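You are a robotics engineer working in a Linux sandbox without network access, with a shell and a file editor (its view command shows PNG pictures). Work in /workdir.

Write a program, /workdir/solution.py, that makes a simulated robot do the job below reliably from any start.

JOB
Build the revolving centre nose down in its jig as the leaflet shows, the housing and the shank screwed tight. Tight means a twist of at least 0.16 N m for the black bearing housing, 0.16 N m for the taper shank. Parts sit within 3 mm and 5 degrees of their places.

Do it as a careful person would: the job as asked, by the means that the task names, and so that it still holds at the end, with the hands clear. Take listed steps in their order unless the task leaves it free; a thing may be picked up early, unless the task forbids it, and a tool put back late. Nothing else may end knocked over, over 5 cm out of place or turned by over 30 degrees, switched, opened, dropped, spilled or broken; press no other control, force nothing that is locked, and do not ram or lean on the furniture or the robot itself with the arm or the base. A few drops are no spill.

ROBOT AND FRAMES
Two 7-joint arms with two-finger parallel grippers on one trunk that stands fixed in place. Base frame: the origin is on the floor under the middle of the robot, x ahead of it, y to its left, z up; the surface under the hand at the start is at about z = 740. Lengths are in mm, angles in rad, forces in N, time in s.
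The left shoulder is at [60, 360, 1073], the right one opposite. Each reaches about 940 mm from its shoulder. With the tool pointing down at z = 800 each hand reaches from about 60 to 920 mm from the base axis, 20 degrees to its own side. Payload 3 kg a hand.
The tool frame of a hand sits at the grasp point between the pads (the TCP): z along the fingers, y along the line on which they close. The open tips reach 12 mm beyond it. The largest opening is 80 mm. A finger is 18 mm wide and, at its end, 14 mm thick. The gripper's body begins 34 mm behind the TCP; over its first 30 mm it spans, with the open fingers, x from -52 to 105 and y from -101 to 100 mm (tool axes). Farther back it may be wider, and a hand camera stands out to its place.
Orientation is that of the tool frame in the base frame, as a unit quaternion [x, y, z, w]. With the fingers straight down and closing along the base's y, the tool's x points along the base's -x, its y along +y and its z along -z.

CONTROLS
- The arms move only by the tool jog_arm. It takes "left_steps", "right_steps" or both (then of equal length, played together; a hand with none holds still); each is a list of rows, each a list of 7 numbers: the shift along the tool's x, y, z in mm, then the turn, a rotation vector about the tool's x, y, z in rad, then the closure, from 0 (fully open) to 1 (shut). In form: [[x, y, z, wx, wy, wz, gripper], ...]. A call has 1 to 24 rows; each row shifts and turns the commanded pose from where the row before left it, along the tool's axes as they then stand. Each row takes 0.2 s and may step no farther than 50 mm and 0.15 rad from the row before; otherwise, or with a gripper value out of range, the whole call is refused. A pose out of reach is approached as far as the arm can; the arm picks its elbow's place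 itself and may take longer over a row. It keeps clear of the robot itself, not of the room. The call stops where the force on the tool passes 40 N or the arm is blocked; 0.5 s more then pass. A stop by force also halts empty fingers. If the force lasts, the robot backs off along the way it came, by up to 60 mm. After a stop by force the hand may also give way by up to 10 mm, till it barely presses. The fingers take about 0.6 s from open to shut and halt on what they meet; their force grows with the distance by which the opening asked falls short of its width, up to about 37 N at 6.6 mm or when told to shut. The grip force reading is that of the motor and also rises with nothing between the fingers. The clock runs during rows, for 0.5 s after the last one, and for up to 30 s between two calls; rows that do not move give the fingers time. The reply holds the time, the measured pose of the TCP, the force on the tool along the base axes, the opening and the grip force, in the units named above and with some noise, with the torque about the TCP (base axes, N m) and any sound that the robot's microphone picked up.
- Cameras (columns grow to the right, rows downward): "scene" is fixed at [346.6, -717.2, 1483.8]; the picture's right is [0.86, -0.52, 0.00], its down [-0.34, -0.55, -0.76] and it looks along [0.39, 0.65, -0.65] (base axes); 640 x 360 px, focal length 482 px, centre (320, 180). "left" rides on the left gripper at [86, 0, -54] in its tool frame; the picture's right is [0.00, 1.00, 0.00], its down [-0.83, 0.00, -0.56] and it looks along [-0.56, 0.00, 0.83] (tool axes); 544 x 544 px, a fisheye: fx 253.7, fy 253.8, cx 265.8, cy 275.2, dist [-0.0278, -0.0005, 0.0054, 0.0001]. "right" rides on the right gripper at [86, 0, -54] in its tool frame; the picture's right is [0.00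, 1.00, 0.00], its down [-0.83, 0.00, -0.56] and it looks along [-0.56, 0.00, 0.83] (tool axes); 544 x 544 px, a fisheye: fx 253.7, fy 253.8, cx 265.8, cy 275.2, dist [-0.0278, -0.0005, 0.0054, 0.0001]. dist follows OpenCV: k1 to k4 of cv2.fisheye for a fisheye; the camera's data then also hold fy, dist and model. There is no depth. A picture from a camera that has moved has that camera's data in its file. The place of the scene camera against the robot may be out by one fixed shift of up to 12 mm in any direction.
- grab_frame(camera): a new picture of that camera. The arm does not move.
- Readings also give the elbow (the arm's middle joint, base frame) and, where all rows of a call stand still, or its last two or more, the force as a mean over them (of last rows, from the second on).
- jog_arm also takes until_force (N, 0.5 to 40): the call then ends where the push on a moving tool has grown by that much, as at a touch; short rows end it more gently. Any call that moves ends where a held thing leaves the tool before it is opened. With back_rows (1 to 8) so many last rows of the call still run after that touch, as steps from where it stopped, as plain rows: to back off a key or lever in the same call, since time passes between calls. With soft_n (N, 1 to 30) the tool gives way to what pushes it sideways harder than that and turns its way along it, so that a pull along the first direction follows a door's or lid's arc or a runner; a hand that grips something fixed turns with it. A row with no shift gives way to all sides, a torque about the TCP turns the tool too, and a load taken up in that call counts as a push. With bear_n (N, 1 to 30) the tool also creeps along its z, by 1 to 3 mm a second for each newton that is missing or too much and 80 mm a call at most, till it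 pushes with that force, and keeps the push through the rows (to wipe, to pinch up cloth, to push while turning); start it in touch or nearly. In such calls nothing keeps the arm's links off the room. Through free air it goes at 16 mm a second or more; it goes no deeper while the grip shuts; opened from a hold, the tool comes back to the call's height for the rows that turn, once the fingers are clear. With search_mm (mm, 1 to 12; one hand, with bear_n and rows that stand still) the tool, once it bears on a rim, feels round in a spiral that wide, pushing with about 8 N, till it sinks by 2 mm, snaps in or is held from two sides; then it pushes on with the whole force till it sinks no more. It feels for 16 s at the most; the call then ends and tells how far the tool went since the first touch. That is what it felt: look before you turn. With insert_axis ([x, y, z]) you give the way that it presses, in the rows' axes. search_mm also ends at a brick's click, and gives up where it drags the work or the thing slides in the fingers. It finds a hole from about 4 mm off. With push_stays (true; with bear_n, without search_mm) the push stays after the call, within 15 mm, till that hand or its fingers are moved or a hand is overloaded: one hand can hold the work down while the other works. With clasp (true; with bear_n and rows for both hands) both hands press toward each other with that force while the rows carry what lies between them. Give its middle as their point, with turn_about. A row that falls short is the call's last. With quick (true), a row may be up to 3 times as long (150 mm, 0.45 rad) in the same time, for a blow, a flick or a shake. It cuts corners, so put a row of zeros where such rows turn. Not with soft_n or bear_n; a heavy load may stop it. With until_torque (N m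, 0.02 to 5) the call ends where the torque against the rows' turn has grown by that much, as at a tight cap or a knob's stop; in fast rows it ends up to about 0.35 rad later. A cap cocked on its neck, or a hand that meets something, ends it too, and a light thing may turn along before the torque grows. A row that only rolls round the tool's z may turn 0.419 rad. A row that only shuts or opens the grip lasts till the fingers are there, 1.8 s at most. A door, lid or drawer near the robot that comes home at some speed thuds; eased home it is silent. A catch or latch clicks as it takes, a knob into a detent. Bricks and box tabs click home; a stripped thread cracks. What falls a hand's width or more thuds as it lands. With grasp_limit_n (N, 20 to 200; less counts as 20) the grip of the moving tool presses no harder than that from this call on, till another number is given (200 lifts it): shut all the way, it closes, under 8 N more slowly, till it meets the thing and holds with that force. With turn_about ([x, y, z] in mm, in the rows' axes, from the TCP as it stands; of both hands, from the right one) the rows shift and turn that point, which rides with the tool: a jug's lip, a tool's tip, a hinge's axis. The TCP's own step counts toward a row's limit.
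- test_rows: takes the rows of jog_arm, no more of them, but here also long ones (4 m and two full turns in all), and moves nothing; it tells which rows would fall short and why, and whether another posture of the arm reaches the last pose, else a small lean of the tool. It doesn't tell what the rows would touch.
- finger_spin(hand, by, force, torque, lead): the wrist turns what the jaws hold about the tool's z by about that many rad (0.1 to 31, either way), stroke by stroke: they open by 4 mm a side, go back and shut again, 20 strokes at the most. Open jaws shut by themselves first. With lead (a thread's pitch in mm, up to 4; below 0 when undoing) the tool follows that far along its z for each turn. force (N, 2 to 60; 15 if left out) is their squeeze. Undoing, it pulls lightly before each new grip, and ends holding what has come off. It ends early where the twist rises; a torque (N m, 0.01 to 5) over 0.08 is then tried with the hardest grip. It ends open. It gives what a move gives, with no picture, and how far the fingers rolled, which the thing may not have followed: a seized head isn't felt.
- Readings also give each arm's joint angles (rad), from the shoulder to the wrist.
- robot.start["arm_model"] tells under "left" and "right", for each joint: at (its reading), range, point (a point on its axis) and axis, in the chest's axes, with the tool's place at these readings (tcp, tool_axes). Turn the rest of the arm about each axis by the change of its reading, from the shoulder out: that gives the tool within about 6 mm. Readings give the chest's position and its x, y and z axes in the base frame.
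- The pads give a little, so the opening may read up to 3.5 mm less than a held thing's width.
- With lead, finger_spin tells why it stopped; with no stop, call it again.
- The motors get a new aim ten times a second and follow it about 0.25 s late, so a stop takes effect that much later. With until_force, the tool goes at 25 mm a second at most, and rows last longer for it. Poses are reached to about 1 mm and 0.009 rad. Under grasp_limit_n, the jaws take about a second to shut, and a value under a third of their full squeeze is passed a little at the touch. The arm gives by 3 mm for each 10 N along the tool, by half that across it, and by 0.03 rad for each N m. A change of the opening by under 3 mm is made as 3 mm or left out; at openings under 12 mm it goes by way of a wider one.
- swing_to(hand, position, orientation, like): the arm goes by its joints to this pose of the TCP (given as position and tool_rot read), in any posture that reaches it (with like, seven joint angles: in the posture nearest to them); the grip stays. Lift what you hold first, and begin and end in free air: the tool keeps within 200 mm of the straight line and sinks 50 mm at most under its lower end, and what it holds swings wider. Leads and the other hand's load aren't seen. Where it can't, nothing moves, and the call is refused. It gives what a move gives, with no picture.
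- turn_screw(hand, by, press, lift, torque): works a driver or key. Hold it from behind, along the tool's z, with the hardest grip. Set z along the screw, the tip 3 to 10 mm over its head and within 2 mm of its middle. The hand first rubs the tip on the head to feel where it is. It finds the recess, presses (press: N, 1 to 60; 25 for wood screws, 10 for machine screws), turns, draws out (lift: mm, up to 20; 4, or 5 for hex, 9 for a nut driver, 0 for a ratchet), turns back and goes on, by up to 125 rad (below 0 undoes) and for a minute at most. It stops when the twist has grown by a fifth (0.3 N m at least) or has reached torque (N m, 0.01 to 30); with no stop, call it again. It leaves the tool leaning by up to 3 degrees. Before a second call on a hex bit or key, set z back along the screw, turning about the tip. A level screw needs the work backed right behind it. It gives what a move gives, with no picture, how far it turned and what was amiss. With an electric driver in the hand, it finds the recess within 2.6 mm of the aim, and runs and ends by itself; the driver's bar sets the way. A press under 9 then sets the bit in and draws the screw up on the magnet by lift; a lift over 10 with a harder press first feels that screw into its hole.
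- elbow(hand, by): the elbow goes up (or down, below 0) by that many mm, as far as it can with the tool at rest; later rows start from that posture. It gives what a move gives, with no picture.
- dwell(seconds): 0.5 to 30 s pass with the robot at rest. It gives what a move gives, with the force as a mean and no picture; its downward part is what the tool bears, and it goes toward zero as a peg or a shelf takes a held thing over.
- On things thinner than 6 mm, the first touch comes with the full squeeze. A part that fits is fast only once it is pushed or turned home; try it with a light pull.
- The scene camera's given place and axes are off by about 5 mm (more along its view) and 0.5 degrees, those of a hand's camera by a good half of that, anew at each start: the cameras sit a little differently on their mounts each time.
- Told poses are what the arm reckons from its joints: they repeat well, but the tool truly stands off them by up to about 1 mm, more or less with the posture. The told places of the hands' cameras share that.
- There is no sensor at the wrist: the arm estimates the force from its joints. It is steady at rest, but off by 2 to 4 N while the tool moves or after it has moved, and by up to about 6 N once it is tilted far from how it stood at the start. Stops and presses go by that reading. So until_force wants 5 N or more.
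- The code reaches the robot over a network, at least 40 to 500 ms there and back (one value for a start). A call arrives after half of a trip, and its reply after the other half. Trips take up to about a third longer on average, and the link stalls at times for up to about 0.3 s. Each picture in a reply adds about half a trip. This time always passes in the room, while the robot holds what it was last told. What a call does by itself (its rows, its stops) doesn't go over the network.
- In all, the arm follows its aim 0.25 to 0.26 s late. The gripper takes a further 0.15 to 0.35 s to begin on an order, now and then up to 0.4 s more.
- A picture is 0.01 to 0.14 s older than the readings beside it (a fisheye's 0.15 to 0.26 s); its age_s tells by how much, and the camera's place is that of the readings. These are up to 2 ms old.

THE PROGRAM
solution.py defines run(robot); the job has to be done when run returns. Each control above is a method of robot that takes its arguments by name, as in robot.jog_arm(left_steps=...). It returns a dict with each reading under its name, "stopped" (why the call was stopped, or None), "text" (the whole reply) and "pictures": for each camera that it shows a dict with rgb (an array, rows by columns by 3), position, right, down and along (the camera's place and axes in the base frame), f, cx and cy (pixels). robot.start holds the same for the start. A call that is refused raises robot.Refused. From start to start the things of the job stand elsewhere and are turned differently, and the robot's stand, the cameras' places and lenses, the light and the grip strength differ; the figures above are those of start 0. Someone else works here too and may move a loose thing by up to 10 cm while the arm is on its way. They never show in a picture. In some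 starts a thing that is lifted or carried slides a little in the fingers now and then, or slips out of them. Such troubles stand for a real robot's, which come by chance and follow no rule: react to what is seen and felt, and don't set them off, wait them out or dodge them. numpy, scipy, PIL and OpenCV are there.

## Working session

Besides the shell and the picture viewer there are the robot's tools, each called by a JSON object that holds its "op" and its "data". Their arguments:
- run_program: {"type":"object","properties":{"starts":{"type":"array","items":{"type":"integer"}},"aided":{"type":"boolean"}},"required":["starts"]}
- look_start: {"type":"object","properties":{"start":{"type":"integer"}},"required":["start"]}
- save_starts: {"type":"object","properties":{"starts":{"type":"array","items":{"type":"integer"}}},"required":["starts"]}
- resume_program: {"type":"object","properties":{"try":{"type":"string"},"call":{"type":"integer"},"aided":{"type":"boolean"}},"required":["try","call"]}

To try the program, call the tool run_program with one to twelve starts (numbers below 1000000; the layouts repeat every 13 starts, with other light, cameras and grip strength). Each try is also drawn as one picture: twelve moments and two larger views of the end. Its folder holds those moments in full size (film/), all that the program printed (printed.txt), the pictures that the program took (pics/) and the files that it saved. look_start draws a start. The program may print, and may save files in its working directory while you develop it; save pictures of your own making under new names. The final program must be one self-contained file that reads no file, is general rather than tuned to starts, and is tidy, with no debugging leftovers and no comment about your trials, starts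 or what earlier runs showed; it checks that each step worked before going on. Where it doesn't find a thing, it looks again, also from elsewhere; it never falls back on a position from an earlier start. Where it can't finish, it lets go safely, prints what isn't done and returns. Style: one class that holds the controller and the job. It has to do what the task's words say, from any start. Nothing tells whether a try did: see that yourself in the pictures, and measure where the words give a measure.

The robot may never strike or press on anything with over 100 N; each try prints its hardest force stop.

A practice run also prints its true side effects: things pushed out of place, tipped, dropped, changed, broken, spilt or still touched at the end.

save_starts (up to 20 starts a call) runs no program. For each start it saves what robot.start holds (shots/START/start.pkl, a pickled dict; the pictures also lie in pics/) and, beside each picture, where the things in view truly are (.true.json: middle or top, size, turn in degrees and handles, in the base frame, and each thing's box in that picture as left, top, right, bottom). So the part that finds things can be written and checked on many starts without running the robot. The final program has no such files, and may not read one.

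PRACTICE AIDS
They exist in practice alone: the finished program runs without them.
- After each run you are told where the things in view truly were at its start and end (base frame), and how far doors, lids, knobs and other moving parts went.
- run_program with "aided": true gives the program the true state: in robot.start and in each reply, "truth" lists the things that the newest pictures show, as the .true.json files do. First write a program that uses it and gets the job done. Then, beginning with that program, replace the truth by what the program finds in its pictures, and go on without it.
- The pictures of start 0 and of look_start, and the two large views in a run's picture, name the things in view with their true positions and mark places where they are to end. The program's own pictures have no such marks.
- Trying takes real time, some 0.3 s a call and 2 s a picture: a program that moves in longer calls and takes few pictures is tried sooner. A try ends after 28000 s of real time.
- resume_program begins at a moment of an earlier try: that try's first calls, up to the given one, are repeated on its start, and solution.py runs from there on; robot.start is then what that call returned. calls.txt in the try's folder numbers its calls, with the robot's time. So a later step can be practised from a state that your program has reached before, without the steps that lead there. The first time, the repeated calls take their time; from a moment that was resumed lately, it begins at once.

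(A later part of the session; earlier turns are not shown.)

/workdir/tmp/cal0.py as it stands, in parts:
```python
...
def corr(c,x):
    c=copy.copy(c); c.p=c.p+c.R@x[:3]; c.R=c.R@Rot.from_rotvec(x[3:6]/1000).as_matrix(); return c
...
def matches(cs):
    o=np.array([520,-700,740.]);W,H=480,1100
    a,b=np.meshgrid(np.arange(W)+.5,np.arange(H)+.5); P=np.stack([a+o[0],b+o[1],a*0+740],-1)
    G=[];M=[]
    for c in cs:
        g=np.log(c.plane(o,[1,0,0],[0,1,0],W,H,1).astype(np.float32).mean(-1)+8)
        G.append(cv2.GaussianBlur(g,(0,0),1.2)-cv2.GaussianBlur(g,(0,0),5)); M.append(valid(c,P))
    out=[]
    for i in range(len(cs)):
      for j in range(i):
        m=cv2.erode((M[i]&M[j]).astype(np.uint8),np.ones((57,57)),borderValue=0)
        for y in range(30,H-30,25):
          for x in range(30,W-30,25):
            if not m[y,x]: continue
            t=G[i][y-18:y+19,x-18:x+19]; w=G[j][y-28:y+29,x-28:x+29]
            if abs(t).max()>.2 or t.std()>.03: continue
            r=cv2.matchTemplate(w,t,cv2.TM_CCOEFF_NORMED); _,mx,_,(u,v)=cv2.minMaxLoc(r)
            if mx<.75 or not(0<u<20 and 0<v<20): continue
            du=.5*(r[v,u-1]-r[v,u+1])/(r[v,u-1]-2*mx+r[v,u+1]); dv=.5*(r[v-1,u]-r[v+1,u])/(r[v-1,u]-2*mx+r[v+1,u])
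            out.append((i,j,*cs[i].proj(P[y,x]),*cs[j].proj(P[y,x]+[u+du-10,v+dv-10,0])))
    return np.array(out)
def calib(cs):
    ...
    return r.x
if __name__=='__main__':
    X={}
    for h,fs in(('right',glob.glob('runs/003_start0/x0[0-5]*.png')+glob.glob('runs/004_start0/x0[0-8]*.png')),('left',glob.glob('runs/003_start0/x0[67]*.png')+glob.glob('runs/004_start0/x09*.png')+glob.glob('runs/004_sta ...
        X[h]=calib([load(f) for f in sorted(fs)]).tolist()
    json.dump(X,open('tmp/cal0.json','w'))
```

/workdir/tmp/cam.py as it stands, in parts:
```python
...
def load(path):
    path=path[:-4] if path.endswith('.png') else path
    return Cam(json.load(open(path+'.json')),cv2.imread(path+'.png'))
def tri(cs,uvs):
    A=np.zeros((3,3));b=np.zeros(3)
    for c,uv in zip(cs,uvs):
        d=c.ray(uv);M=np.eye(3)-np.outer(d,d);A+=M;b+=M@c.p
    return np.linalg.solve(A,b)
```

{"op": "run_program", "data": {"starts": [1,2,3,4,5,6,7,8,9,10,11,12], "aided": true}}

```text
start 1: the program ran to its end; ended at 76 s after 57 calls; force stops 0; side effects: none; picture: runs/005_start1/film.png
truly, at the start (base frame, mm): bronze nose ring middle [594.0, -56.0, 751.0], turned 144.0 degrees; pointed spindle middle [686.0, -127.0, 756.0], turned 6.0 degrees; large ball bearing middle [655.0, 88.0, 745.0], turned 24.0 degrees; bronze spacer middle [748.0, 27.0, 745.0], turned -59.0 degrees; black thrust washer middle [805.0, 190.0, 762.0], turned -90.0 degrees; ball cage middle [805.0, 120.0, 762.0], turned -90.0 degrees; black thrust washer middle [805.0, 50.0, 762.0], turned -90.0 degrees; small ball bearing middle [907.0, 167.0, 744.0], turned 36.0 degrees; black bearing housing middle [872.0, -87.0, 764.0], turned 122.0 degrees; taper shank middle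 [648.0, -196.0, 751.0], turned -101.0 degrees
truly, at the end (base frame, mm): bronze nose ring middle [594.0, -56.0, 751.0], turned 144.0 degrees; pointed spindle middle [686.0, -127.0, 756.0], turned 6.0 degrees; large ball bearing middle [655.0, 88.0, 745.0], turned 24.0 degrees; bronze spacer middle [748.0, 27.0, 745.0], turned -59.0 degrees; black thrust washer middle [805.0, 190.0, 762.0], turned -90.0 degrees; ball cage middle [805.0, 120.0, 762.0], turned -90.0 degrees; black thrust washer middle [805.0, 50.0, 762.0], turned -90.0 degrees; small ball bearing middle [907.0, 167.0, 744.0], turned 36.0 degrees; black bearing housing middle [872.0, -87.0, 764.0], turned 122.0 degrees; taper shank middle [648.0, -196.0, 751.0], turned -101.0 degrees; lapping paste tin middle [1150.0, 370.0, 775.0], turned 5.0 degrees; leaflet middle [1117.0, -130.0, 873.0], turned -90.0 degrees

start 2: the program ran to its end; ended at 82 s after 57 calls; force stops 0; side effects: none; picture: runs/005_start2/film.png
truly, at the start (base frame, mm): bronze nose ring middle [848.0, 385.0, 751.0], turned -170.0 degrees; pointed spindle middle [644.0, -8.0, 756.0], turned 74.0 degrees; large ball bearing middle [717.0, 394.0, 745.0], turned 30.0 degrees; bronze spacer middle [747.0, 119.0, 745.0], turned -85.0 degrees; black thrust washer middle [805.0, 290.0, 762.0], turned -90.0 degrees; ball cage middle [800.0, 199.0, 756.0], turned -84.0 degrees; black thrust washer middle [805.0, 150.0, 762.0], turned -90.0 degrees; small ball bearing middle [864.0, 241.0, 744.0], turned 98.0 degrees; black bearing housing middle [645.0, -138.0, 764.0], turned -108.0 degrees; taper shank middle [856.0, -126.0, 751.0], turned 111.0 degrees
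truly, at the end (base frame, mm): bronze nose ring middle [848.0, 385.0, 751.0], turned -170.0 degrees; pointed spindle middle [644.0, -8.0, 756.0], turned 74.0 degrees; large ball bearing middle [717.0, 394.0, 745.0], turned 30.0 degrees; bronze spacer middle [747.0, 119.0, 745.0], turned -85.0 degrees; black thrust washer middle [805.0, 290.0, 762.0], turned -90.0 degrees; ball cage middle [800.0, 199.0, 756.0], turned -84.0 degrees; black thrust washer middle [805.0, 150.0, 762.0], turned -90.0 degrees; small ball bearing middle [864.0, 241.0, 744.0], turned 98.0 degrees; black bearing housing middle [645.0, -138.0, 764.0], turned -108.0 degrees; taper shank middle [856.0, -126.0, 751.0], turned 111.0 degrees; leaflet middle [1040.0, -16.0, 873.0], turned -81.0 degrees; lapping paste tin middle [1150.0, 470.0, 775.0], turned 5.0 degrees

start 3: the program ran to its end; ended at 94 s after 57 calls; force stops 0; side effects: none; picture: runs/005_start3/film.png
truly, at the start (base frame, mm): bronze nose ring middle [643.0, -187.0, 751.0], turned 134.0 degrees; pointed spindle middle [810.0, -163.0, 756.0], turned -70.0 degrees; large ball bearing middle [668.0, -71.0, 745.0], turned -63.0 degrees; bronze spacer middle [692.0, 199.0, 745.0], turned 166.0 degrees; black thrust washer middle [805.0, 290.0, 762.0], turned -90.0 degrees; ball cage middle [805.0, 220.0, 762.0], turned -90.0 degrees; black thrust washer middle [805.0, 150.0, 762.0], turned -90.0 degrees; small ball bearing middle [629.0, 52.0, 744.0], turned 15.0 degrees; black bearing housing middle [700.0, -281.0, 764.0], turned 78.0 degrees; taper shank middle [851.0, -319.0, 751.0], turned 13.0 degrees
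truly, at the end (base frame, mm): bronze nose ring middle [643.0, -187.0, 751.0], turned 134.0 degrees; pointed spindle middle [810.0, -163.0, 756.0], turned -70.0 degrees; large ball bearing middle [668.0, -71.0, 745.0], turned -63.0 degrees; bronze spacer middle [692.0, 199.0, 745.0], turned 166.0 degrees; black thrust washer middle [805.0, 290.0, 762.0], turned -90.0 degrees; ball cage middle [805.0, 220.0, 762.0], turned -90.0 degrees; black thrust washer middle [805.0, 150.0, 762.0], turned -90.0 degrees; small ball bearing middle [629.0, 52.0, 744.0], turned 15.0 degrees; black bearing housing middle [700.0, -281.0, 764.0], turned 78.0 degrees; taper shank middle [851.0, -319.0, 751.0], turned 13.0 degrees; leaflet middle [1050.0, -13.0, 873.0], turned -98.0 degrees

start 4: the program ran to its end; ended at 74 s after 57 calls; force stops 0; side effects: none; picture: runs/005_start4/film.png
truly, at the start (base frame, mm): bronze nose ring middle [740.0, -255.0, 751.0], turned 164.0 degrees; pointed spindle middle [708.0, -209.0, 756.0], turned 79.0 degrees; large ball bearing middle [828.0, -242.0, 745.0], turned -158.0 degrees; bronze spacer middle [724.0, 104.0, 745.0], turned 1.0 degrees; black thrust washer middle [805.0, 190.0, 762.0], turned -90.0 degrees; ball cage middle [805.0, 120.0, 762.0], turned -90.0 degrees; black thrust washer middle [805.0, 50.0, 762.0], turned -90.0 degrees; small ball bearing middle [894.0, -177.0, 744.0], turned -30.0 degrees; black bearing housing middle [641.0, 4.0, 764.0], turned 111.0 degrees; taper shank middle [709.0, -511.0, 751.0], turned -167.0 degrees
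truly, at the end (base frame, mm): bronze nose ring middle [740.0, -255.0, 751.0], turned 164.0 degrees; pointed spindle middle [708.0, -209.0, 756.0], turned 79.0 degrees; large ball bearing middle [828.0, -242.0, 745.0], turned -158.0 degrees; bronze spacer middle [724.0, 104.0, 745.0], turned 1.0 degrees; black thrust washer middle [805.0, 190.0, 762.0], turned -90.0 degrees; ball cage middle [805.0, 120.0, 762.0], turned -90.0 degrees; black thrust washer middle [805.0, 50.0, 762.0], turned -90.0 degrees; small ball bearing middle [894.0, -177.0, 744.0], turned -30.0 degrees; black bearing housing middle [641.0, 4.0, 764.0], turned 111.0 degrees; taper shank middle [709.0, -511.0, 751.0], turned -167.0 degrees; leaflet middle [1098.0, -8.0, 873.0], turned -92.0 degrees

start 5: the program ran to its end; ended at 78 s after 57 calls; force stops 0; side effects: none; picture: runs/005_start5/film.png
truly, at the start (base frame, mm): bronze nose ring middle [625.0, -64.0, 751.0], turned 101.0 degrees; pointed spindle middle [829.0, -251.0, 756.0], turned 127.0 degrees; large ball bearing middle [639.0, 39.0, 745.0], turned 12.0 degrees; bronze spacer middle [666.0, -240.0, 745.0], turned -23.0 degrees; black thrust washer middle [805.0, 140.0, 762.0], turned -90.0 degrees; ball cage middle [809.0, 89.0, 757.0], turned -93.0 degrees; black thrust washer middle [805.0, 0.0, 762.0], turned -90.0 degrees; small ball bearing middle [790.0, 235.0, 744.0], turned -151.0 degrees; black bearing housing middle [873.0, -19.0, 764.0], turned -43.0 degrees; taper shank middle [656.0, -417.0, 751.0], turned 70.0 degrees
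truly, at the end (base frame, mm): bronze nose ring middle [625.0, -64.0, 751.0], turned 101.0 degrees; pointed spindle middle [829.0, -251.0, 756.0], turned 127.0 degrees; large ball bearing middle [639.0, 39.0, 745.0], turned 12.0 degrees; bronze spacer middle [666.0, -240.0, 745.0], turned -23.0 degrees; black thrust washer middle [805.0, 140.0, 762.0], turned -90.0 degrees; ball cage middle [809.0, 89.0, 757.0], turned -93.0 degrees; black thrust washer middle [805.0, 0.0, 762.0], turned -90.0 degrees; small ball bearing middle [790.0, 235.0, 744.0], turned -151.0 degrees; black bearing housing middle [873.0, -19.0, 764.0], turned -43.0 degrees; taper shank middle [656.0, -417.0, 751.0], turned 70.0 degrees; lapping paste tin middle [1150.0, 320.0, 775.0], turned 5.0 degrees; leaflet middle [1052.0, -79.0, 873.0], turned -89.0 degrees

start 6: the program ran to its end; ended at 92 s after 57 calls; force stops 0; side effects: none; picture: runs/005_start6/film.png
truly, at the start (base frame, mm): bronze nose ring middle [615.0, 76.0, 751.0], turned 88.0 degrees; pointed spindle middle [707.0, -249.0, 756.0], turned 62.0 degrees; large ball bearing middle [731.0, 103.0, 745.0], turned 2.0 degrees; bronze spacer middle [881.0, -145.0, 745.0], turned 103.0 degrees; black thrust washer middle [805.0, 140.0, 762.0], turned -90.0 degrees; ball cage middle [805.0, 50.0, 757.0], turned -84.0 degrees; black thrust washer middle [805.0, 0.0, 762.0], turned -90.0 degrees; small ball bearing middle [637.0, -115.0, 744.0], turned -28.0 degrees; black bearing housing middle [595.0, -223.0, 764.0], turned -108.0 degrees; taper shank middle [810.0, -308.0, 751.0], turned 117.0 degrees
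truly, at the end (base frame, mm): bronze nose ring middle [615.0, 76.0, 751.0], turned 88.0 degrees; pointed spindle middle [707.0, -249.0, 756.0], turned 62.0 degrees; large ball bearing middle [731.0, 103.0, 745.0], turned 2.0 degrees; bronze spacer middle [881.0, -145.0, 745.0], turned 103.0 degrees; black thrust washer middle [805.0, 140.0, 762.0], turned -90.0 degrees; ball cage middle [805.0, 50.0, 757.0], turned -84.0 degrees; black thrust washer middle [805.0, 0.0, 762.0], turned -90.0 degrees; small ball bearing middle [637.0, -115.0, 744.0], turned -28.0 degrees; black bearing housing middle [595.0, -223.0, 764.0], turned -108.0 degrees; taper shank middle [810.0, -308.0, 751.0], turned 117.0 degrees; leaflet middle [1058.0, -193.0, 873.0], turned -84.0 degrees

start 7: the program ran to its end; ended at 94 s after 57 calls; force stops 0; side effects: none; picture: runs/005_start7/film.png
truly, at the start (base frame, mm): bronze nose ring middle [847.0, -253.0, 751.0], turned 152.0 degrees; pointed spindle middle [688.0, -231.0, 756.0], turned -26.0 degrees; large ball bearing middle [709.0, 206.0, 745.0], turned 147.0 degrees; bronze spacer middle [865.0, 94.0, 745.0], turned -145.0 degrees; black thrust washer middle [805.0, 140.0, 762.0], turned -90.0 degrees; ball cage middle [809.0, 94.0, 750.0], turned -90.0 degrees; black thrust washer middle [805.0, 0.0, 762.0], turned -90.0 degrees; small ball bearing middle [654.0, -108.0, 744.0], turned 177.0 degrees; black bearing housing middle [673.0, -341.0, 764.0], turned 114.0 degrees; taper shank middle [854.0, -574.0, 751.0], turned -10.0 degrees
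truly, at the end (base frame, mm): bronze nose ring middle [847.0, -253.0, 751.0], turned 152.0 degrees; pointed spindle middle [688.0, -231.0, 756.0], turned -26.0 degrees; large ball bearing middle [709.0, 206.0, 745.0], turned 147.0 degrees; bronze spacer middle [865.0, 94.0, 745.0], turned -145.0 degrees; black thrust washer middle [805.0, 140.0, 762.0], turned -90.0 degrees; ball cage middle [809.0, 94.0, 750.0], turned -90.0 degrees; black thrust washer middle [805.0, 0.0, 762.0], turned -90.0 degrees; small ball bearing middle [654.0, -108.0, 744.0], turned 177.0 degrees; black bearing housing middle [673.0, -341.0, 764.0], turned 114.0 degrees; taper shank middle [854.0, -574.0, 751.0], turned -10.0 degrees; leaflet middle [1003.0, -112.0, 873.0], turned -88.0 degrees; lapping paste tin middle [1150.0, 320.0, 775.0], turned 5.0 degrees

start 8: the program ran to its end; ended at 80 s after 57 calls; force stops 0; side effects: none; picture: runs/005_start8/film.png
truly, at the start (base frame, mm): bronze nose ring middle [675.0, -81.0, 751.0], turned -76.0 degrees; pointed spindle middle [640.0, 27.0, 756.0], turned -93.0 degrees; large ball bearing middle [676.0, 167.0, 745.0], turned 40.0 degrees; bronze spacer middle [630.0, 234.0, 745.0], turned 96.0 degrees; black thrust washer middle [805.0, 290.0, 762.0], turned -90.0 degrees; ball cage middle [805.0, 220.0, 762.0], turned -90.0 degrees; black thrust washer middle [805.0, 150.0, 762.0], turned -90.0 degrees; small ball bearing middle [915.0, 349.0, 744.0], turned 127.0 degrees; black bearing housing middle [882.0, -336.0, 764.0], turned 22.0 degrees; taper shank middle [644.0, -212.0, 751.0], turned -83.0 degrees
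truly, at the end (base frame, mm): bronze nose ring middle [675.0, -81.0, 751.0], turned -76.0 degrees; pointed spindle middle [640.0, 27.0, 756.0], turned -93.0 degrees; large ball bearing middle [676.0, 167.0, 745.0], turned 40.0 degrees; bronze spacer middle [630.0, 234.0, 745.0], turned 96.0 degrees; black thrust washer middle [805.0, 290.0, 762.0], turned -90.0 degrees; ball cage middle [805.0, 220.0, 762.0], turned -90.0 degrees; black thrust washer middle [805.0, 150.0, 762.0], turned -90.0 degrees; small ball bearing middle [915.0, 349.0, 744.0], turned 127.0 degrees; black bearing housing middle [882.0, -336.0, 764.0], turned 22.0 degrees; taper shank middle [644.0, -212.0, 751.0], turned -83.0 degrees; lapping paste tin middle [1150.0, 470.0, 775.0], turned 5.0 degrees; leaflet middle [1038.0, -11.0, 873.0], turned -76.0 degrees

start 9: the program ran to its end; ended at 77 s after 57 calls; force stops 0; side effects: none; picture: runs/005_start9/film.png
truly, at the start (base frame, mm): bronze nose ring middle [633.0, 77.0, 751.0], turned -28.0 degrees; pointed spindle middle [876.0, -353.0, 756.0], turned -153.0 degrees; large ball bearing middle [837.0, -55.0, 745.0], turned -65.0 degrees; bronze spacer middle [714.0, 359.0, 745.0], turned 121.0 degrees; black thrust washer middle [805.0, 290.0, 762.0], turned -90.0 degrees; ball cage middle [803.0, 219.0, 762.0], turned -88.0 degrees; black thrust washer middle [805.0, 150.0, 762.0], turned -90.0 degrees; small ball bearing middle [633.0, -64.0, 744.0], turned 117.0 degrees; black bearing housing middle [791.0, -140.0, 764.0], turned 89.0 degrees; taper shank middle [602.0, -241.0, 751.0], turned 46.0 degrees
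truly, at the end (base frame, mm): bronze nose ring middle [633.0, 77.0, 751.0], turned -28.0 degrees; pointed spindle middle [876.0, -353.0, 756.0], turned -153.0 degrees; large ball bearing middle [837.0, -55.0, 745.0], turned -65.0 degrees; bronze spacer middle [714.0, 359.0, 745.0], turned 121.0 degrees; black thrust washer middle [805.0, 290.0, 762.0], turned -90.0 degrees; ball cage middle [803.0, 219.0, 762.0], turned -88.0 degrees; black thrust washer middle [805.0, 150.0, 762.0], turned -90.0 degrees; small ball bearing middle [633.0, -64.0, 744.0], turned 117.0 degrees; black bearing housing middle [791.0, -140.0, 764.0], turned 89.0 degrees; taper shank middle [602.0, -241.0, 751.0], turned 46.0 degrees; leaflet middle [1006.0, 80.0, 873.0], turned -92.0 degrees; lapping paste tin middle [1150.0, 470.0, 775.0], turned 5.0 degrees

start 10: the program ran to its end; ended at 79 s after 57 calls; force stops 0; side effects: none; picture: runs/005_start10/film.png
truly, at the start (base frame, mm): bronze nose ring middle [828.0, -230.0, 751.0], turned 84.0 degrees; pointed spindle middle [884.0, -107.0, 756.0], turned 57.0 degrees; large ball bearing middle [604.0, -122.0, 745.0], turned -53.0 degrees; bronze spacer middle [710.0, 254.0, 745.0], turned 177.0 degrees; black thrust washer middle [805.0, 190.0, 762.0], turned -90.0 degrees; ball cage middle [803.0, 144.0, 750.0], turned -95.0 degrees; black thrust washer middle [805.0, 50.0, 762.0], turned -90.0 degrees; small ball bearing middle [746.0, 22.0, 744.0], turned 59.0 degrees; black bearing housing middle [674.0, 108.0, 764.0], turned 104.0 degrees; taper shank middle [880.0, -346.0, 751.0], turned -25.0 degrees
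truly, at the end (base frame, mm): bronze nose ring middle [828.0, -230.0, 751.0], turned 84.0 degrees; pointed spindle middle [884.0, -107.0, 756.0], turned 57.0 degrees; large ball bearing middle [604.0, -122.0, 745.0], turned -53.0 degrees; bronze spacer middle [710.0, 254.0, 745.0], turned 177.0 degrees; black thrust washer middle [805.0, 190.0, 762.0], turned -90.0 degrees; ball cage middle [803.0, 144.0, 750.0], turned -95.0 degrees; black thrust washer middle [805.0, 50.0, 762.0], turned -90.0 degrees; small ball bearing middle [746.0, 22.0, 744.0], turned 59.0 degrees; black bearing housing middle [674.0, 108.0, 764.0], turned 104.0 degrees; taper shank middle [880.0, -346.0, 751.0], turned -25.0 degrees

start 11: the program ran to its end; ended at 108 s after 57 calls; force stops 0; side effects: none; picture: runs/005_start11/film.png
truly, at the start (base frame, mm): bronze nose ring middle [629.0, -171.0, 751.0], turned 68.0 degrees; pointed spindle middle [653.0, -543.0, 756.0], turned 107.0 degrees; large ball bearing middle [728.0, 153.0, 745.0], turned -9.0 degrees; bronze spacer middle [589.0, 49.0, 745.0], turned -94.0 degrees; black thrust washer middle [805.0, 190.0, 762.0], turned -90.0 degrees; ball cage middle [804.0, 144.0, 750.0], turned -92.0 degrees; black thrust washer middle [805.0, 50.0, 762.0], turned -90.0 degrees; small ball bearing middle [873.0, 82.0, 744.0], turned 55.0 degrees; black bearing housing middle [891.0, -293.0, 764.0], turned 81.0 degrees; taper shank middle [585.0, -370.0, 751.0], turned -104.0 degrees
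truly, at the end (base frame, mm): bronze nose ring middle [629.0, -171.0, 751.0], turned 68.0 degrees; pointed spindle middle [653.0, -543.0, 756.0], turned 107.0 degrees; large ball bearing middle [728.0, 153.0, 745.0], turned -9.0 degrees; bronze spacer middle [589.0, 49.0, 745.0], turned -94.0 degrees; black thrust washer middle [805.0, 190.0, 762.0], turned -90.0 degrees; ball cage middle [804.0, 144.0, 750.0], turned -92.0 degrees; black thrust washer middle [805.0, 50.0, 762.0], turned -90.0 degrees; small ball bearing middle [873.0, 82.0, 744.0], turned 55.0 degrees; black bearing housing middle [891.0, -293.0, 764.0], turned 81.0 degrees; taper shank middle [585.0, -370.0, 751.0], turned -104.0 degrees; leaflet middle [1079.0, -180.0, 873.0], turned -95.0 degrees; lapping paste tin middle [1150.0, 370.0, 775.0], turned 5.0 degrees

start 12: the program ran to its end; ended at 84 s after 61 calls; force stops 0; side effects: none; picture: runs/005_start12/film.png
truly, at the start (base frame, mm): bronze nose ring middle [635.0, 145.0, 751.0], turned 71.0 degrees; pointed spindle middle [635.0, -337.0, 756.0], turned 120.0 degrees; large ball bearing middle [710.0, -70.0, 745.0], turned 113.0 degrees; bronze spacer middle [748.0, 127.0, 745.0], turned -136.0 degrees; black thrust washer middle [805.0, 90.0, 762.0], turned -90.0 degrees; ball cage middle [805.0, 20.0, 762.0], turned -90.0 degrees; black thrust washer middle [805.0, -50.0, 762.0], turned -90.0 degrees; small ball bearing middle [828.0, -130.0, 744.0], turned -100.0 degrees; black bearing housing middle [936.0, -214.0, 764.0], turned 122.0 degrees; taper shank middle [802.0, -344.0, 751.0], turned 16.0 degrees
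truly, at the end (base frame, mm): bronze nose ring middle [687.0, 81.0, 751.0], turned 71.0 degrees; pointed spindle middle [635.0, -337.0, 756.0], turned 120.0 degrees; large ball bearing middle [710.0, -70.0, 745.0], turned 113.0 degrees; bronze spacer middle [748.0, 127.0, 745.0], turned -136.0 degrees; black thrust washer middle [805.0, 90.0, 762.0], turned -90.0 degrees; ball cage middle [805.0, 20.0, 762.0], turned -90.0 degrees; black thrust washer middle [805.0, -50.0, 762.0], turned -90.0 degrees; small ball bearing middle [828.0, -130.0, 744.0], turned -100.0 degrees; black bearing housing middle [936.0, -214.0, 764.0], turned 122.0 degrees; taper shank middle [802.0, -344.0, 751.0], turned 16.0 degrees; leaflet middle [1107.0, -251.0, 873.0], turned -87.0 degrees; lapping paste tin middle [1150.0, 270.0, 775.0], turned 5.0 degrees
```

```bash
cd /workdir
python3 - <<'E'
import pickle,numpy as np
from scipy.spatial.transform import Rotation as Rot
np.set_printoptions(precision=2,suppress=True,linewidth=200)
seen=set()
for s in range(1,13):
    st,D=pickle.load(open(f'runs/005_start{s}/data.pkl','rb'))
    for h in('left','right'):
        P=[];W=[]
        for o in D:
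            for t in o['truth']:
                if t['name'] in('leaflet','lapping paste tin') and t['name'] not in seen: seen.add(t['name']);print(t)
            if o['hand']!=h: continue
            c=o['pictures'][h];R=Rot.from_quat(o[h+'_tool_rot']).as_matrix()
            P.append(R.T@(c['position']-o[h+'_position'])); W.append(Rot.from_matrix(R.T@np.array([c['right'],c['down'],c['along']]).T).as_rotvec()*1000)
        if s<7: print(s,h,np.mean(P,0),np.std(P,0),np.mean(W,0),np.std(W,0),c['f'],c['cx'],c['cy'],c['dist']*100)
E
cat > tmp/cal1.py <<'E'
import sys; sys.path.insert(0,'tmp')
src=open('tmp/cal0.py').read().split("if __name__")[0].replace('mx<.75','mx<.55').replace('(0,0),1.2)','(0,0),1.5)').replace('(0,0),5)','(0,0),4)').replace('>.5)','>.4)')
exec(src)
X={}
for h,fs in(('right',glob.glob('runs/004_start0/x0[0-8]*.png')+['shots/0/pics/000_right.png']),('left',glob.glob('runs/004_start0/x09*.png')+glob.glob('runs/004_start0/x1[0-5]*.png')+['shots/0/pics/000_left.png'])):
    X[h]=calib([load(f) for f in sorted(fs)]).tolist()
json.dump(X,open('tmp/cal0.json','w'))
E
python3 tmp/cal1.py
```

```text
{'name': 'leaflet', 'centre': [1117.0, -130.0, 873.0], 'size': [420.0, 193.0, 265.0], 'yaw': -90.0, 'tilt': 0, 'foot_top_z': [740.0, 1005.0]}
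1743 [ 0.05 -2.46  1.42 -3.73  6.71 -1.96  0.3 ] before 2.1135578155261783 after 0.34344106840835487
   1 0 49 [0.32 0.21];   2 0 82 [-0.1   0.16];   2 1 41 [-0.23 -0.19];   3 0 88 [0.18 0.12];   3 1 46 [ 0.1  -0.15];   3 2 66 [ 0.27 -0.1 ];   4 0 71 [ 0.07 -0.41];   4 1 41 [-0.14 -0.29];   4 2 58 [ 0.04 -0.52];   4 3 64 [-0.07 -0.34];   6 5 60 [-0.26  0.04];   7 5 28 [0.18 0.16];   7 6 33 [0.76 0.37];   8 5 50 [ 0.33 -0.08];   8 6 54 [ 0.56 -0.37];   8 7 30 [-0.28 -0.53];   9 0 165 [-0.02 -0.44];   9 1 49 [-0.25 -0.35];   9 2 97 [-0.06 -0.35];   9 3 91 [-0.12 -0.25];   9 4 74 [ 0.   -0.02];   9 5 68 [ 0.12 -0.13];   9 6 76 [0.57 0.25];   9 7 51 [-0.31 -0.19];   9 8 72 [-0.17 -0.13];
304 [-0.36 -0.92  1.74 -6.84  2.69 -5.06 -0.77] before 2.0228915214633503 after 0.3795871024063331
   3 2 29 [0.42 0.09];   7 0 44 [-0.11 -0.02];   7 2 26 [ 0.13 -0.06];   7 3 28 [-0.13  0.02];   7 4 35 [0.2  0.07];Traceback (most recent call last):
  File "<stdin>", line 13, in <module>
KeyError: 'left_tool_rot'
```

```bash
cd /workdir; python3 - <<'E'
import pickle,numpy as np
from scipy.spatial.transform import Rotation as Rot
np.set_printoptions(precision=2,suppress=True,linewidth=200)
st,D=pickle.load(open(f'runs/005_start1/data.pkl','rb'))
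print(D[0].keys(), D[0]['text'])
seen=set()
for s in range(1,13):
    st,D=pickle.load(open(f'runs/005_start{s}/data.pkl','rb'))
    for o in D:
        for t in o['truth']:
            if t['name'] in('lapping paste tin') and t['name'] not in seen: seen.add(t['name']);print(t)
    for h in('left','right'):
        o=st
        c=o['pictures'][h];R=Rot.from_quat(o[h+'_tool_rot']).as_matrix()
        if s<7:print(s,h,R.T@(c['position']-o[h+'_position']),Rot.from_matrix(R.T@np.array([c['right'],c['down'],c['along']]).T).as_rotvec()*1000,c['f'],c['cx'],c['cy'],c['dist']*100)
E
```

```text
dict_keys(['stopped', 'text', 'taken', 'truth', 'pictures', 'tag', 'hand']) taken
{'name': 'lapping paste tin', 'centre': [1150.0, 370.0, 775.0], 'size': [83.0, 83.0, 70.0], 'yaw': 5.0, 'tilt': 0, 'foot_top_z': [740.0, 810.0]}
1 left [ 85.8    0.74 -53.8 ] [-467.85 -467.29 1521.27] 253.7 265.8 275.2 [-2.78 -0.05  0.54  0.01]
1 right [ 86.49  -0.3  -54.67] [-467.84 -466.61 1521.75] 253.7 265.8 275.2 [-2.78 -0.05  0.54  0.01]
2 left [ 85.6  -0.1 -54.1] [-467.68 -468.21 1519.94] 253.7 265.8 275.2 [-2.78 -0.05  0.54  0.01]
2 right [ 86.79  -0.1  -54.57] [-466.66 -467.75 1520.69] 253.7 265.8 275.2 [-2.78 -0.05  0.54  0.01]
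3 left [ 85.6    0.33 -54.2 ] [-469.26 -467.34 1518.33] 253.7 265.8 275.2 [-2.78 -0.05  0.54  0.01]
3 right [ 86.2  -0.2 -54.2] [-469.38 -467.8  1520.06] 253.7 265.8 275.2 [-2.78 -0.05  0.54  0.01]
4 left [ 85.9  -0.6 -53.5] [-467.9  -469.38 1519.15] 253.7 265.8 275.2 [-2.78 -0.05  0.54  0.01]
4 right [ 86.3   0.4 -54.5] [-468.01 -469.52 1519.39] 253.7 265.8 275.2 [-2.78 -0.05  0.54  0.01]
5 left [ 86.8   0.2 -53.7] [-467.74 -467.08 1520.43] 253.7 265.8 275.2 [-2.78 -0.05  0.54  0.01]
5 right [ 85.8   0.1 -54.6] [-467.79 -466.89 1521.03] 253.7 265.8 275.2 [-2.78 -0.05  0.54  0.01]
6 left [ 85.6   0.  -53.9] [-469.1  -470.16 1519.56] 253.7 265.8 275.2 [-2.78 -0.05  0.54  0.01]
6 right [ 86.6  -0.4 -54.5] [-468.75 -470.11 1520.83] 253.7 265.8 275.2 [-2.78 -0.05  0.54  0.01]
```

```bash
cd /workdir; cat > tmp/m0.py <<'E'
import sys; sys.path.insert(0,'tmp')
from cal0 import *
np.set_printoptions(precision=1,suppress=True)
X=json.load(open('tmp/cal0.json'))
fs=sorted(glob.glob('runs/004_start0/x*.png'))
C=[corr(load(f),np.array(X['left' if 'left' in f else 'right'])) for f in fs]
def t(name,*o):
    print(name,tri([C[i] for i,_,_ in o],[((u%640+.5)/1.6-.5+70,(v%544+.5)/1.6-.5+100) for _,u,v in o]))
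t('plate --',(0,216,196),(3,349,619),(1,796,164))
t('plate ++',(0,412,316),(3,247,849),(1,1040,257))
t('screw',(0,231,260),(3,268,653),(1,831,224),(4,906,675))
t('bore',(0,316,272),(3,287,771),(1,929,263),(4,927,781))
t('cheek1',(0,290,226),(3,340,738),(1,889,246))
t('cheek2',(0,290,323),(3,219,756))
t('hole small',(5,1585,707),(6,374,1296),(7,887,1313),(8,1575,1372))
t('hole big',(5,1596,887),(6,216,1379),(7,1043,1375),(8,1623,1259))
t('blk top -x+y',(5,1647,920),(7,1108,1348),(8,1573,1175))
t('blk top +x-y',(5,1537,845),(7,986,1394),(8,1666,1335))
t('blk low -x-y',(5,1640,652),(7,831,1283),(6,434,1327))
t('rack',(14,1379,759),(13,884,884))
t('rack',(14,1806,816),(13,1185,566))
t('post',(14,1614,813),(13,999,784))
t('nose',(9,312,233),(10,948,254),(11,1593,248),(12,313,794))
E
python3 tmp/m0.py
```

```text
plate -- [ 731.3 -171.1  744.5]
plate ++ [811.  -46.2 745.8]
screw [ 770.4 -161.8  751.8]
bore [ 770.6 -110.1  774.5]
cheek1 [ 743.9 -124.6  781.5]
cheek2 [ 799.  -125.   779.1]
hole small [ 760.8 -444.2  755.8]
hole big [ 760.5 -366.   791.6]
blk top -x+y [ 734.5 -340.5  791.5]
blk top +x-y [ 786.6 -392.2  790.5]
blk low -x-y [ 734.6 -469.2  755.4]
rack [783.3  20.  745.1]
rack [822.6 218.9 751.1]
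post [802.9 119.2 760.8]
nose [604.6 270.  760.7]
```

```bash
cd /workdir; mkdir -p src; cat > src/10_geom.py <<'E'
    # ------------------------------------------------------------------ geometry

    @staticmethod
    def frame(position=(0, 0, 0), axes=np.eye(3)):
        pose = np.eye(4)
        pose[:3, :3], pose[:3, 3] = axes, position
        return pose

    @staticmethod
    def turn(vector):
        return cv2.Rodrigues(np.array(vector, float))[0]

    @staticmethod
    def apply(pose, points):
        return np.asarray(points, float) @ pose[:3, :3].T + pose[:3, 3]

    @staticmethod
    def unapply(pose, points):
        return (np.asarray(points, float) - pose[:3, 3]) @ pose[:3, :3]

    def moved(self, pose, shift=(0, 0, 0), turn=(0, 0, 0), about=None):
        """The pose turned about a point (its origin by default) and shifted, in base axes."""
        about = pose[:3, 3] if about is None else about
        spin = self.turn(turn)
        return self.frame(about + spin @ (pose[:3, 3] - about) + shift, spin @ pose[:3, :3])

    @staticmethod
    def inside(shape, points, margin=0.2):
        """Which points (in the shape's own frame) lie within its material."""
        found = np.zeros(points.shape[:-1], bool)
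        for solid in shape:
            heights, radii = np.transpose(solid["wall"])
            near = (points[..., 2] > heights[0] + margin) & (points[..., 2] < heights[-1] - margin)
            x, y, h = (points[near] - (*solid.get("at", (0, 0)), 0)).T
            r = np.sqrt(x * x + y * y)
            hit = r < np.minimum(np.interp(h - margin, heights, radii), np.interp(h + margin, heights, radii)) - margin
            if "bore" in solid:
                hit &= r > np.interp(h, *np.transpose(solid["bore"])) + margin
            if "flats" in solid:
                hit &= (abs(x) < solid["flats"][0] - margin) & (abs(y) < solid["flats"][1] - margin)
            found[near] |= hit
        return found

    @staticmethod
    def creases(solid, eye, step):
        """Points and directions on the rims, corners and outlines of one solid."""
        at = np.array((*solid.get("at", (0, 0)), 0.0))
        eye, wall, points, ways = eye - at, solid["wall"], [], []

        def line(a, b):
            a, b = np.array(a, float), np.array(b, float)
            n = int(norm(b - a) / step + 0.5)
            points.append(a + np.outer((np.arange(n) + 0.5) / max(n, 1), b - a))
            ways.append(np.tile((b - a) / norm(b - a), (n, 1)))

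        for h, r in [*wall, *solid.get("bore", ()), *solid.get("marks", ())]:
            if 1 < r < SQUARE:
                angle = np.linspace(0, 2 * np.pi, int(2 * np.pi * r / step), endpoint=False)
                points.append(np.stack([r * np.cos(angle), r * np.sin(angle), h + 0 * angle], 1))
                ways.append(np.stack([-np.sin(angle), np.cos(angle), 0 * angle], 1))
        for (h0, r0), (h1, r1) in zip(wall, wall[1:]):
            cosine = (r0 + (r1 - r0) / max(h1 - h0, 1e-6) * (eye[2] - h0)) / (norm(eye[:2]) + 1e-6)
            if abs(cosine) < 1 and r0 < SQUARE:
                for angle in np.arctan2(eye[1], eye[0]) + np.arccos(cosine) * np.array([-1, 1]):
                    line((r0 * np.cos(angle), r0 * np.sin(angle), h0), (r1 * np.cos(angle), r1 * np.sin(angle), h1))
        flats = np.array(solid.get("flats", (SQUARE, SQUARE)))
        if "flats" in solid:
            corners = flats * [(1, 1), (-1, 1), (-1, -1), (1, -1)]
            for a, b in zip(corners, np.roll(corners, 1, 0)):
                line((*a, wall[0][0]), (*a, wall[-1][0]))
                for h in (wall[0][0], wall[-1][0]):
                    line((*a, h), (*b, h))
        points, ways = np.vstack(points), np.vstack(ways)
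        keep = (abs(points[:, :2]) < flats + 0.01).all(1)
        keep &= norm(points[:, :2], axis=1) < max(r for _, r in wall) + 0.01
        return points[keep] + at, ways[keep]

    def hidden(self, shape, points, eye):
        """Which points the shape hides from the eye (all in the shape's own frame)."""
        sight = eye - points
        sight /= norm(sight, axis=1)[:, None]
        return self.inside(shape, points[:, None] + SIGHT_STEPS[:, None] * sight[:, None]).any(1)

    def outline(self, kind, pose, eye, step):
        """Points and directions (base frame) on the edges that a thing shows to the eye."""
        eye = self.unapply(pose, eye)
        points, ways = map(np.vstack, zip(*(self.creases(solid, eye, step) for solid in SHAPES[kind])))
        seen = ~self.hidden(SHAPES[kind], points, eye)
        return self.apply(pose, points[seen]), ways[seen] @ pose[:3, :3].T

E
cat > src/20_cam.py <<'E'
    # ------------------------------------------------------------------ pictures

    def make_view(self, hand, picture):
        """A hand camera's picture with its colour gradients and the tool pose that it was taken from."""
        axes = Rotation.from_matrix(np.transpose([picture[k] for k in ("right", "down", "along")])).as_matrix()
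        told = self.frame(picture["position"], axes)
        if hand not in self.mount:
            self.told_mount[hand] = self.mount[hand] = inv(self.tool(hand)) @ told
        rgb = cv2.GaussianBlur(np.asarray(picture["rgb"], np.float32), (0, 0), 0.7)
        red, green, blue = cv2.split(np.log(rgb + 25))
        tint = cv2.GaussianBlur(cv2.merge([red - green, (red + green) / 2 - blue]), (0, 0), 0.7)
        colour = np.dstack([(red + green + blue) / 3, 2 * tint])
        dx, dy = cv2.Sobel(colour, -1, 1, 0, scale=1 / 8), cv2.Sobel(colour, -1, 0, 1, scale=1 / 8)
        xx, yy, xy = (dx * dx).sum(2), (dy * dy).sum(2), (dx * dy).sum(2)
        grain = 3 * np.median((xx + yy)[150:350, 150:400]) + 0.012 ** 2
        return SimpleNamespace(
            hand=hand, tool=told @ inv(self.told_mount[hand]), gap=self.gap(hand), lens=picture, colour=colour,
            dx=dx, dy=dy, grain=grain, edges=cv2.merge([xx - yy, 2 * xy]) / (xx + yy + grain)[..., None])

    def camera(self, view):
        return view.tool @ self.mount[view.hand]

    def project(self, view, points):
        x, y, z = np.moveaxis(self.unapply(self.camera(view), points), -1, 0)
        lens, r = view.lens, np.sqrt(x * x + y * y) + 1e-9
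        angle = np.arctan2(r, z)
        scale = angle * np.polyval([*lens["dist"][::-1], 1], angle * angle) / r
        return np.stack([lens["f"] * scale * x + lens["cx"], lens["fy"] * scale * y + lens["cy"]], -1)

    @staticmethod
    def sample(image, pixels, how=cv2.INTER_LINEAR):
        return cv2.remap(image, pixels.astype(np.float32), None, how)

    def in_sight(self, view, points):
        """Which points lie within the picture and are not hidden by the camera's own hand."""
        lens = view.lens
        seen = norm(self.project(view, points) - (lens["cx"], lens["cy"]), axis=-1) < lens["f"]
        eye = self.mount[view.hand][:3, 3]
        per_step = 1 / (self.unapply(view.tool, points) - eye + 1e-9)
        for low, high in self.hand_boxes(view.gap)[:5]:
            a, b = (low - eye) * per_step, (high - eye) * per_step
            enter, leave = np.minimum(a, b).max(-1), np.maximum(a, b).min(-1)
            seen &= (enter > leave) | (enter > 0.99)
        return seen

    def edges_in(self, view, kind, pose, spacing=2.5, blockers=()):
        """A thing's visible edge points with their pixels and their normals in the picture."""
        eye = self.camera(view)[:3, 3]
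        points, ways = self.outline(kind, pose, eye, spacing * norm(self.middle(kind, pose) - eye) / view.lens["f"])
        seen = self.in_sight(view, points) | (kind == "pad")
        for other, place in blockers:
            seen &= ~self.hidden(SHAPES[other], self.unapply(place, points), self.unapply(place, eye))
        points, ways = points[seen], ways[seen]
        pixels = self.project(view, points)
        along = self.project(view, points + 0.05 * ways) - pixels
        along /= norm(along, axis=1)[:, None] + 1e-12
        return points, pixels, along[:, ::-1] * (1, -1)

    def pixel_rates(self, view, points):
        """How the points' pixels move for each millimetre along the base axes."""
        return (self.project(view, points[:, None] + 0.5 * np.eye(3))
                - self.project(view, points[:, None] - 0.5 * np.eye(3)))

    def agreement(self, views, kind, pose, shifts=np.zeros((1, 3)), spacing=2.5, blockers=()):
        """For each shift of the pose, how well the pictures' edges follow the thing's (0: chance, 1: fully)."""
        total, count = np.zeros(len(shifts)), 0
        for view in views:
            points, pixels, normal = self.edges_in(view, kind, pose, spacing, blockers)
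            if len(points):
                found = self.sample(view.edges, pixels + np.tensordot(shifts, self.pixel_rates(view, points), (1, 1)))
                wanted = np.stack([normal[:, 0] ** 2 - normal[:, 1] ** 2, 2 * normal[:, 0] * normal[:, 1]], 1)
                total += found.reshape(len(shifts), -1) @ wanted.ravel()
                count += len(points)
        return total / (count + 5)

    def misfit(self, view, kind, pose, reach, blockers=()):
        """Match a thing's edges to the picture's within reach pixels: points, rates, offsets and weights."""
        points, pixels, normal = self.edges_in(view, kind, pose, blockers=blockers)
        if not len(points):
            return points, points, np.zeros(0), np.zeros(0)
        steps = np.arange(-2 * reach - 1, 2 * reach + 1.1, 0.5)
        line = pixels[:, None] + steps[:, None] * normal[:, None]
        dx, dy = self.sample(view.dx, line, cv2.INTER_CUBIC), self.sample(view.dy, line, cv2.INTER_CUBIC)
        nx, ny = normal[:, :1, None], normal[:, 1:, None]
        across, along = ((dx * nx + dy * ny) ** 2).sum(2), ((dy * nx - dx * ny) ** 2).sum(2)
        before, here, after = across[:, :-2], across[:, 1:-1], across[:, 2:]
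        merit = (here / (here + 8 * along[:, 1:-1] + 2 * view.grain) * (here > before) * (here >= after)
                 * np.exp(-0.5 * (steps[1:-1] / reach) ** 2))
        best = np.arange(len(points)), merit.argmax(1)
        bend = np.minimum(before[best] - 2 * here[best] + after[best], -1e-12)
        offsets = steps[1:-1][best[1]] + np.clip(0.25 * (before[best] - after[best]) / bend, -0.5, 0.5)
        return points, np.einsum("nij,nj->ni", self.pixel_rates(view, points), normal), offsets, merit[best]

    def refine(self, views, kind, pose, freedom, blockers=(), reaches=(3, 2, 1.4, 1, 1)):
        """Move a pose till its edges lie on the pictures'. Rows of freedom are shifts and turns about its middle."""
        for reach in reaches:
            points, rates, offsets, weights = map(np.concatenate, zip(
                *(self.misfit(view, kind, pose, reach, blockers) for view in views)))
            middle = self.middle(kind, pose)
            slopes = np.hstack([rates, np.cross(points - middle, rates)]) @ freedom.T * weights[:, None]
            step = np.linalg.solve(slopes.T @ slopes + np.eye(len(freedom)), slopes.T @ (offsets * weights)) @ freedom
            pose = self.moved(pose, step[:3], step[3:], middle)
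        return pose

E
cat > tmp/dims.py <<'E'
import sys,pickle; sys.path.insert(0,'tmp')
from cal0 import *
from types import SimpleNamespace
from numpy.linalg import norm,inv
from scipy.spatial.transform import Rotation
np.set_printoptions(precision=2,suppress=True,linewidth=200)
SQUARE=999; SIGHT_STEPS=np.r_[.6,1.2,np.arange(2,30,2.),np.arange(30,110,4.)]
SHAPES={}
exec('class V:\n'+open('src/10_geom.py').read()+open('src/20_cam.py').read()+'''
    mount={};told_mount={}
    def gap(s,h): return 80
    def middle(s,k,T): return T[:3,3]
    def hand_boxes(s,g):
        g/=2
        return np.array([[(-10,g,-8),(10,g+15,12)],[(-10,-g-15,-8),(10,-g,12)],[(-11,g+7,-34),(11,g+27,-8)],[(-11,-g-27,-34),(11,-g-7,-8)],[(-21,-101,-100),(21,101,-34)]])
''')
v=V(); a=np.arcsin(.562)
M=v.frame((86.2,0,-54.2),np.array([[0,1,0],[-np.cos(a),0,-np.sin(a)],[-np.sin(a),0,np.cos(a)]]).T)
X=json.load(open('tmp/cal0.json'))
for h in X: v.told_mount[h]=M; v.mount[h]=M@v.frame(X[h][:3],v.turn(np.array(X[h][3:6])/1000))
fs=sorted(glob.glob('runs/004_start0/x*.png'))
def mk(f):
    d=json.load(open(f[:-4]+'.json')); d['rgb']=cv2.imread(f)[...,::-1]; return v.make_view('left' if 'left' in f else 'right',d)
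VS=[mk(f) for f in fs]
exec(open('tmp/shapes.py').read())
def lying(kind,c,yaw,tilt,L):
    R=v.turn([0,0,np.radians(yaw)])@v.turn([0,np.radians(tilt),0]); return v.frame(np.array(c)-R[:,2]*L/2,R)
def draw(view,kind,T,S=330,half=None):
    P,uv,n=v.edges_in(view,kind,T,2.)
    c=(uv.max(0)+uv.min(0))/2; half=half or (uv.max(0)-uv.min(0)).max()/2*1.12+3; s=S/2/half
    A=np.array([[s,0,S/2-s*c[0]],[0,s,S/2-s*c[1]]])
    im=cv2.warpAffine(np.ascontiguousarray(view.lens['rgb'][...,::-1]),A,(S,S),flags=cv2.INTER_CUBIC); im=(255*np.clip(im/200.,0,1)**.7).astype(np.uint8)
    for p in uv@A[:,:2].T+A[:,2]: cv2.circle(im,tuple((p*16).astype(int).tolist()),10,(255,255,0),-1,cv2.LINE_AA,4)
    return im
if __name__=='__main__':
    F=np.diag([1,1,.3,0,0,.02])[[0,1,2,5]]
    V3=[mk(f) for f in sorted(glob.glob('runs/003_start0/x0[0-7]*.png'))]; VS+=V3
    items=[('jig',v.frame((770,-110,740)),[0,1,3,4,24]),('block',v.frame((760,-405,740)),[5,6,7,8,25]),('nose ring',v.frame((605,270.5,740),v.turn([0,0,np.radians(-11)])),[9,10,11,12,30]),
      ('spindle',lying('',(860,-155,756),-80,84,98),[0,2,3,4,28]),('housing',lying('',(778,-274,764),-147,97,71),[0,6,7,26,28]),('shank',lying('',(841,-411,751),62,91.4,85),[5,6,8,25,27]),
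      ('rack',v.frame((805,120,740)),[13,14,15,29,29]),('large bearing',v.frame((852,-56,740)),[0,2,3,4,24]),('spacer',v.frame((737,92,740)),[13,14,29,0,0]),('small bearing',v.frame((840,292,740)),[15,14,15,15,15]),('washer',v.frame((805,190,760)),[13,14,15,29,29]),('cage',v.frame((811,95,748)),[13,14,29,0,0])]
    rows=[]
    for k,T,ids in items:
        if k not in sys.argv[1:]: continue
        T=v.refine([VS[i] for i in ids if i<23],k,T,F); print(k,T[:3,3],T[:3,2],T[:3,0])
        rows.append(np.hstack([draw(VS[i],k,v.refine([VS[i]],k,T,F[:2],reaches=(4,3,2,1,1)),380) for i in ids]))
    cv2.imwrite('tmp/a.png',np.vstack(rows))
E
cat > tmp/shapes.py <<'E'
SHAPES.update({
 'jig':[dict(wall=[(0,SQUARE),(6,SQUARE)],flats=(40,62)),dict(wall=[(6,36),(34,36)],bore=[(6,14),(34,14)]),
   *[dict(wall=[(34,SQUARE),(40,SQUARE)],flats=(2.5,15),at=(x,0)) for x in(-28.5,28.5)],*[dict(wall=[(6,5),(12,5)],at=(0,y)) for y in(-52,52)]],
 'block':[dict(wall=[(0,SQUARE),(52,SQUARE)],flats=(26,26),at=(0,39),bore=[(52,13.5)]),dict(wall=[(0,SQUARE),(16,SQUARE)],flats=(26,39),at=(0,-26)),dict(wall=[(15.9,6.5),(16,6.5)],at=(0,-39))],
 'nose ring':[dict(wall=[(0,29),(14,29)],flats=(25,29),bore=[(0,13.3)]),dict(wall=[(14,20),(22,20)],bore=[(22,13.3)])],
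 'spindle':[dict(wall=[(0,0),(22.5,13),(46,13),(46,16),(50,16),(50,7.5),(98,7.5)])],
 'housing':[dict(wall=[(0,25),(28,25),(34,20),(71,20)],bore=[(0,20),(58,14.5),(58,6),(71,6)])],
 'shank':[dict(wall=[(0,6),(10,6),(10,12),(85,10.1)])],
 'rack':[dict(wall=[(0,SQUARE),(8,SQUARE)],flats=(20,100)),*[dict(wall=[(8,10),(20,10),(20,6.5),(22,6.5)],at=(0,y)) for y in(-70,0,70)]],
 'large bearing':[dict(wall=[(0,17.5),(11,17.5)],bore=[(0,7.7),(11,7.7)],marks=[(11,10),(11,15)])],
 'spacer':[dict(wall=[(0,11.5),(10,11.5)],bore=[(0,7.7),(10,7.7)])],
 'small bearing':[dict(wall=[(0,14),(9,14)],bore=[(0,7.7),(9,7.7)],marks=[(9,10),(9,12)])],
 'washer':[dict(wall=[(0,14),(4,14)],bore=[(0,7.7),(4,7.7)])],
 'cage':[dict(wall=[(0,14),(5,14)],bore=[(0,7.7),(5,7.7)])],
})
E
python3 tmp/dims.py jig block "nose ring" spindle housing
```

```text
jig [ 770.36 -110.22  741.02] [0. 0. 1.] [1. 0. 0.]
block [ 760.48 -405.06  740.13] [0. 0. 1.] [1. 0. 0.]
nose ring [604.69 269.89 738.96] [0. 0. 1.] [ 0.98 -0.18  0.  ]
spindle [ 854.18 -107.69  750.16] [ 0.14 -0.99  0.1 ] [ 0.01 -0.1  -0.99]
housing [ 808.26 -255.24  768.21] [-0.83 -0.54 -0.12] [ 0.1   0.07 -0.99]
```

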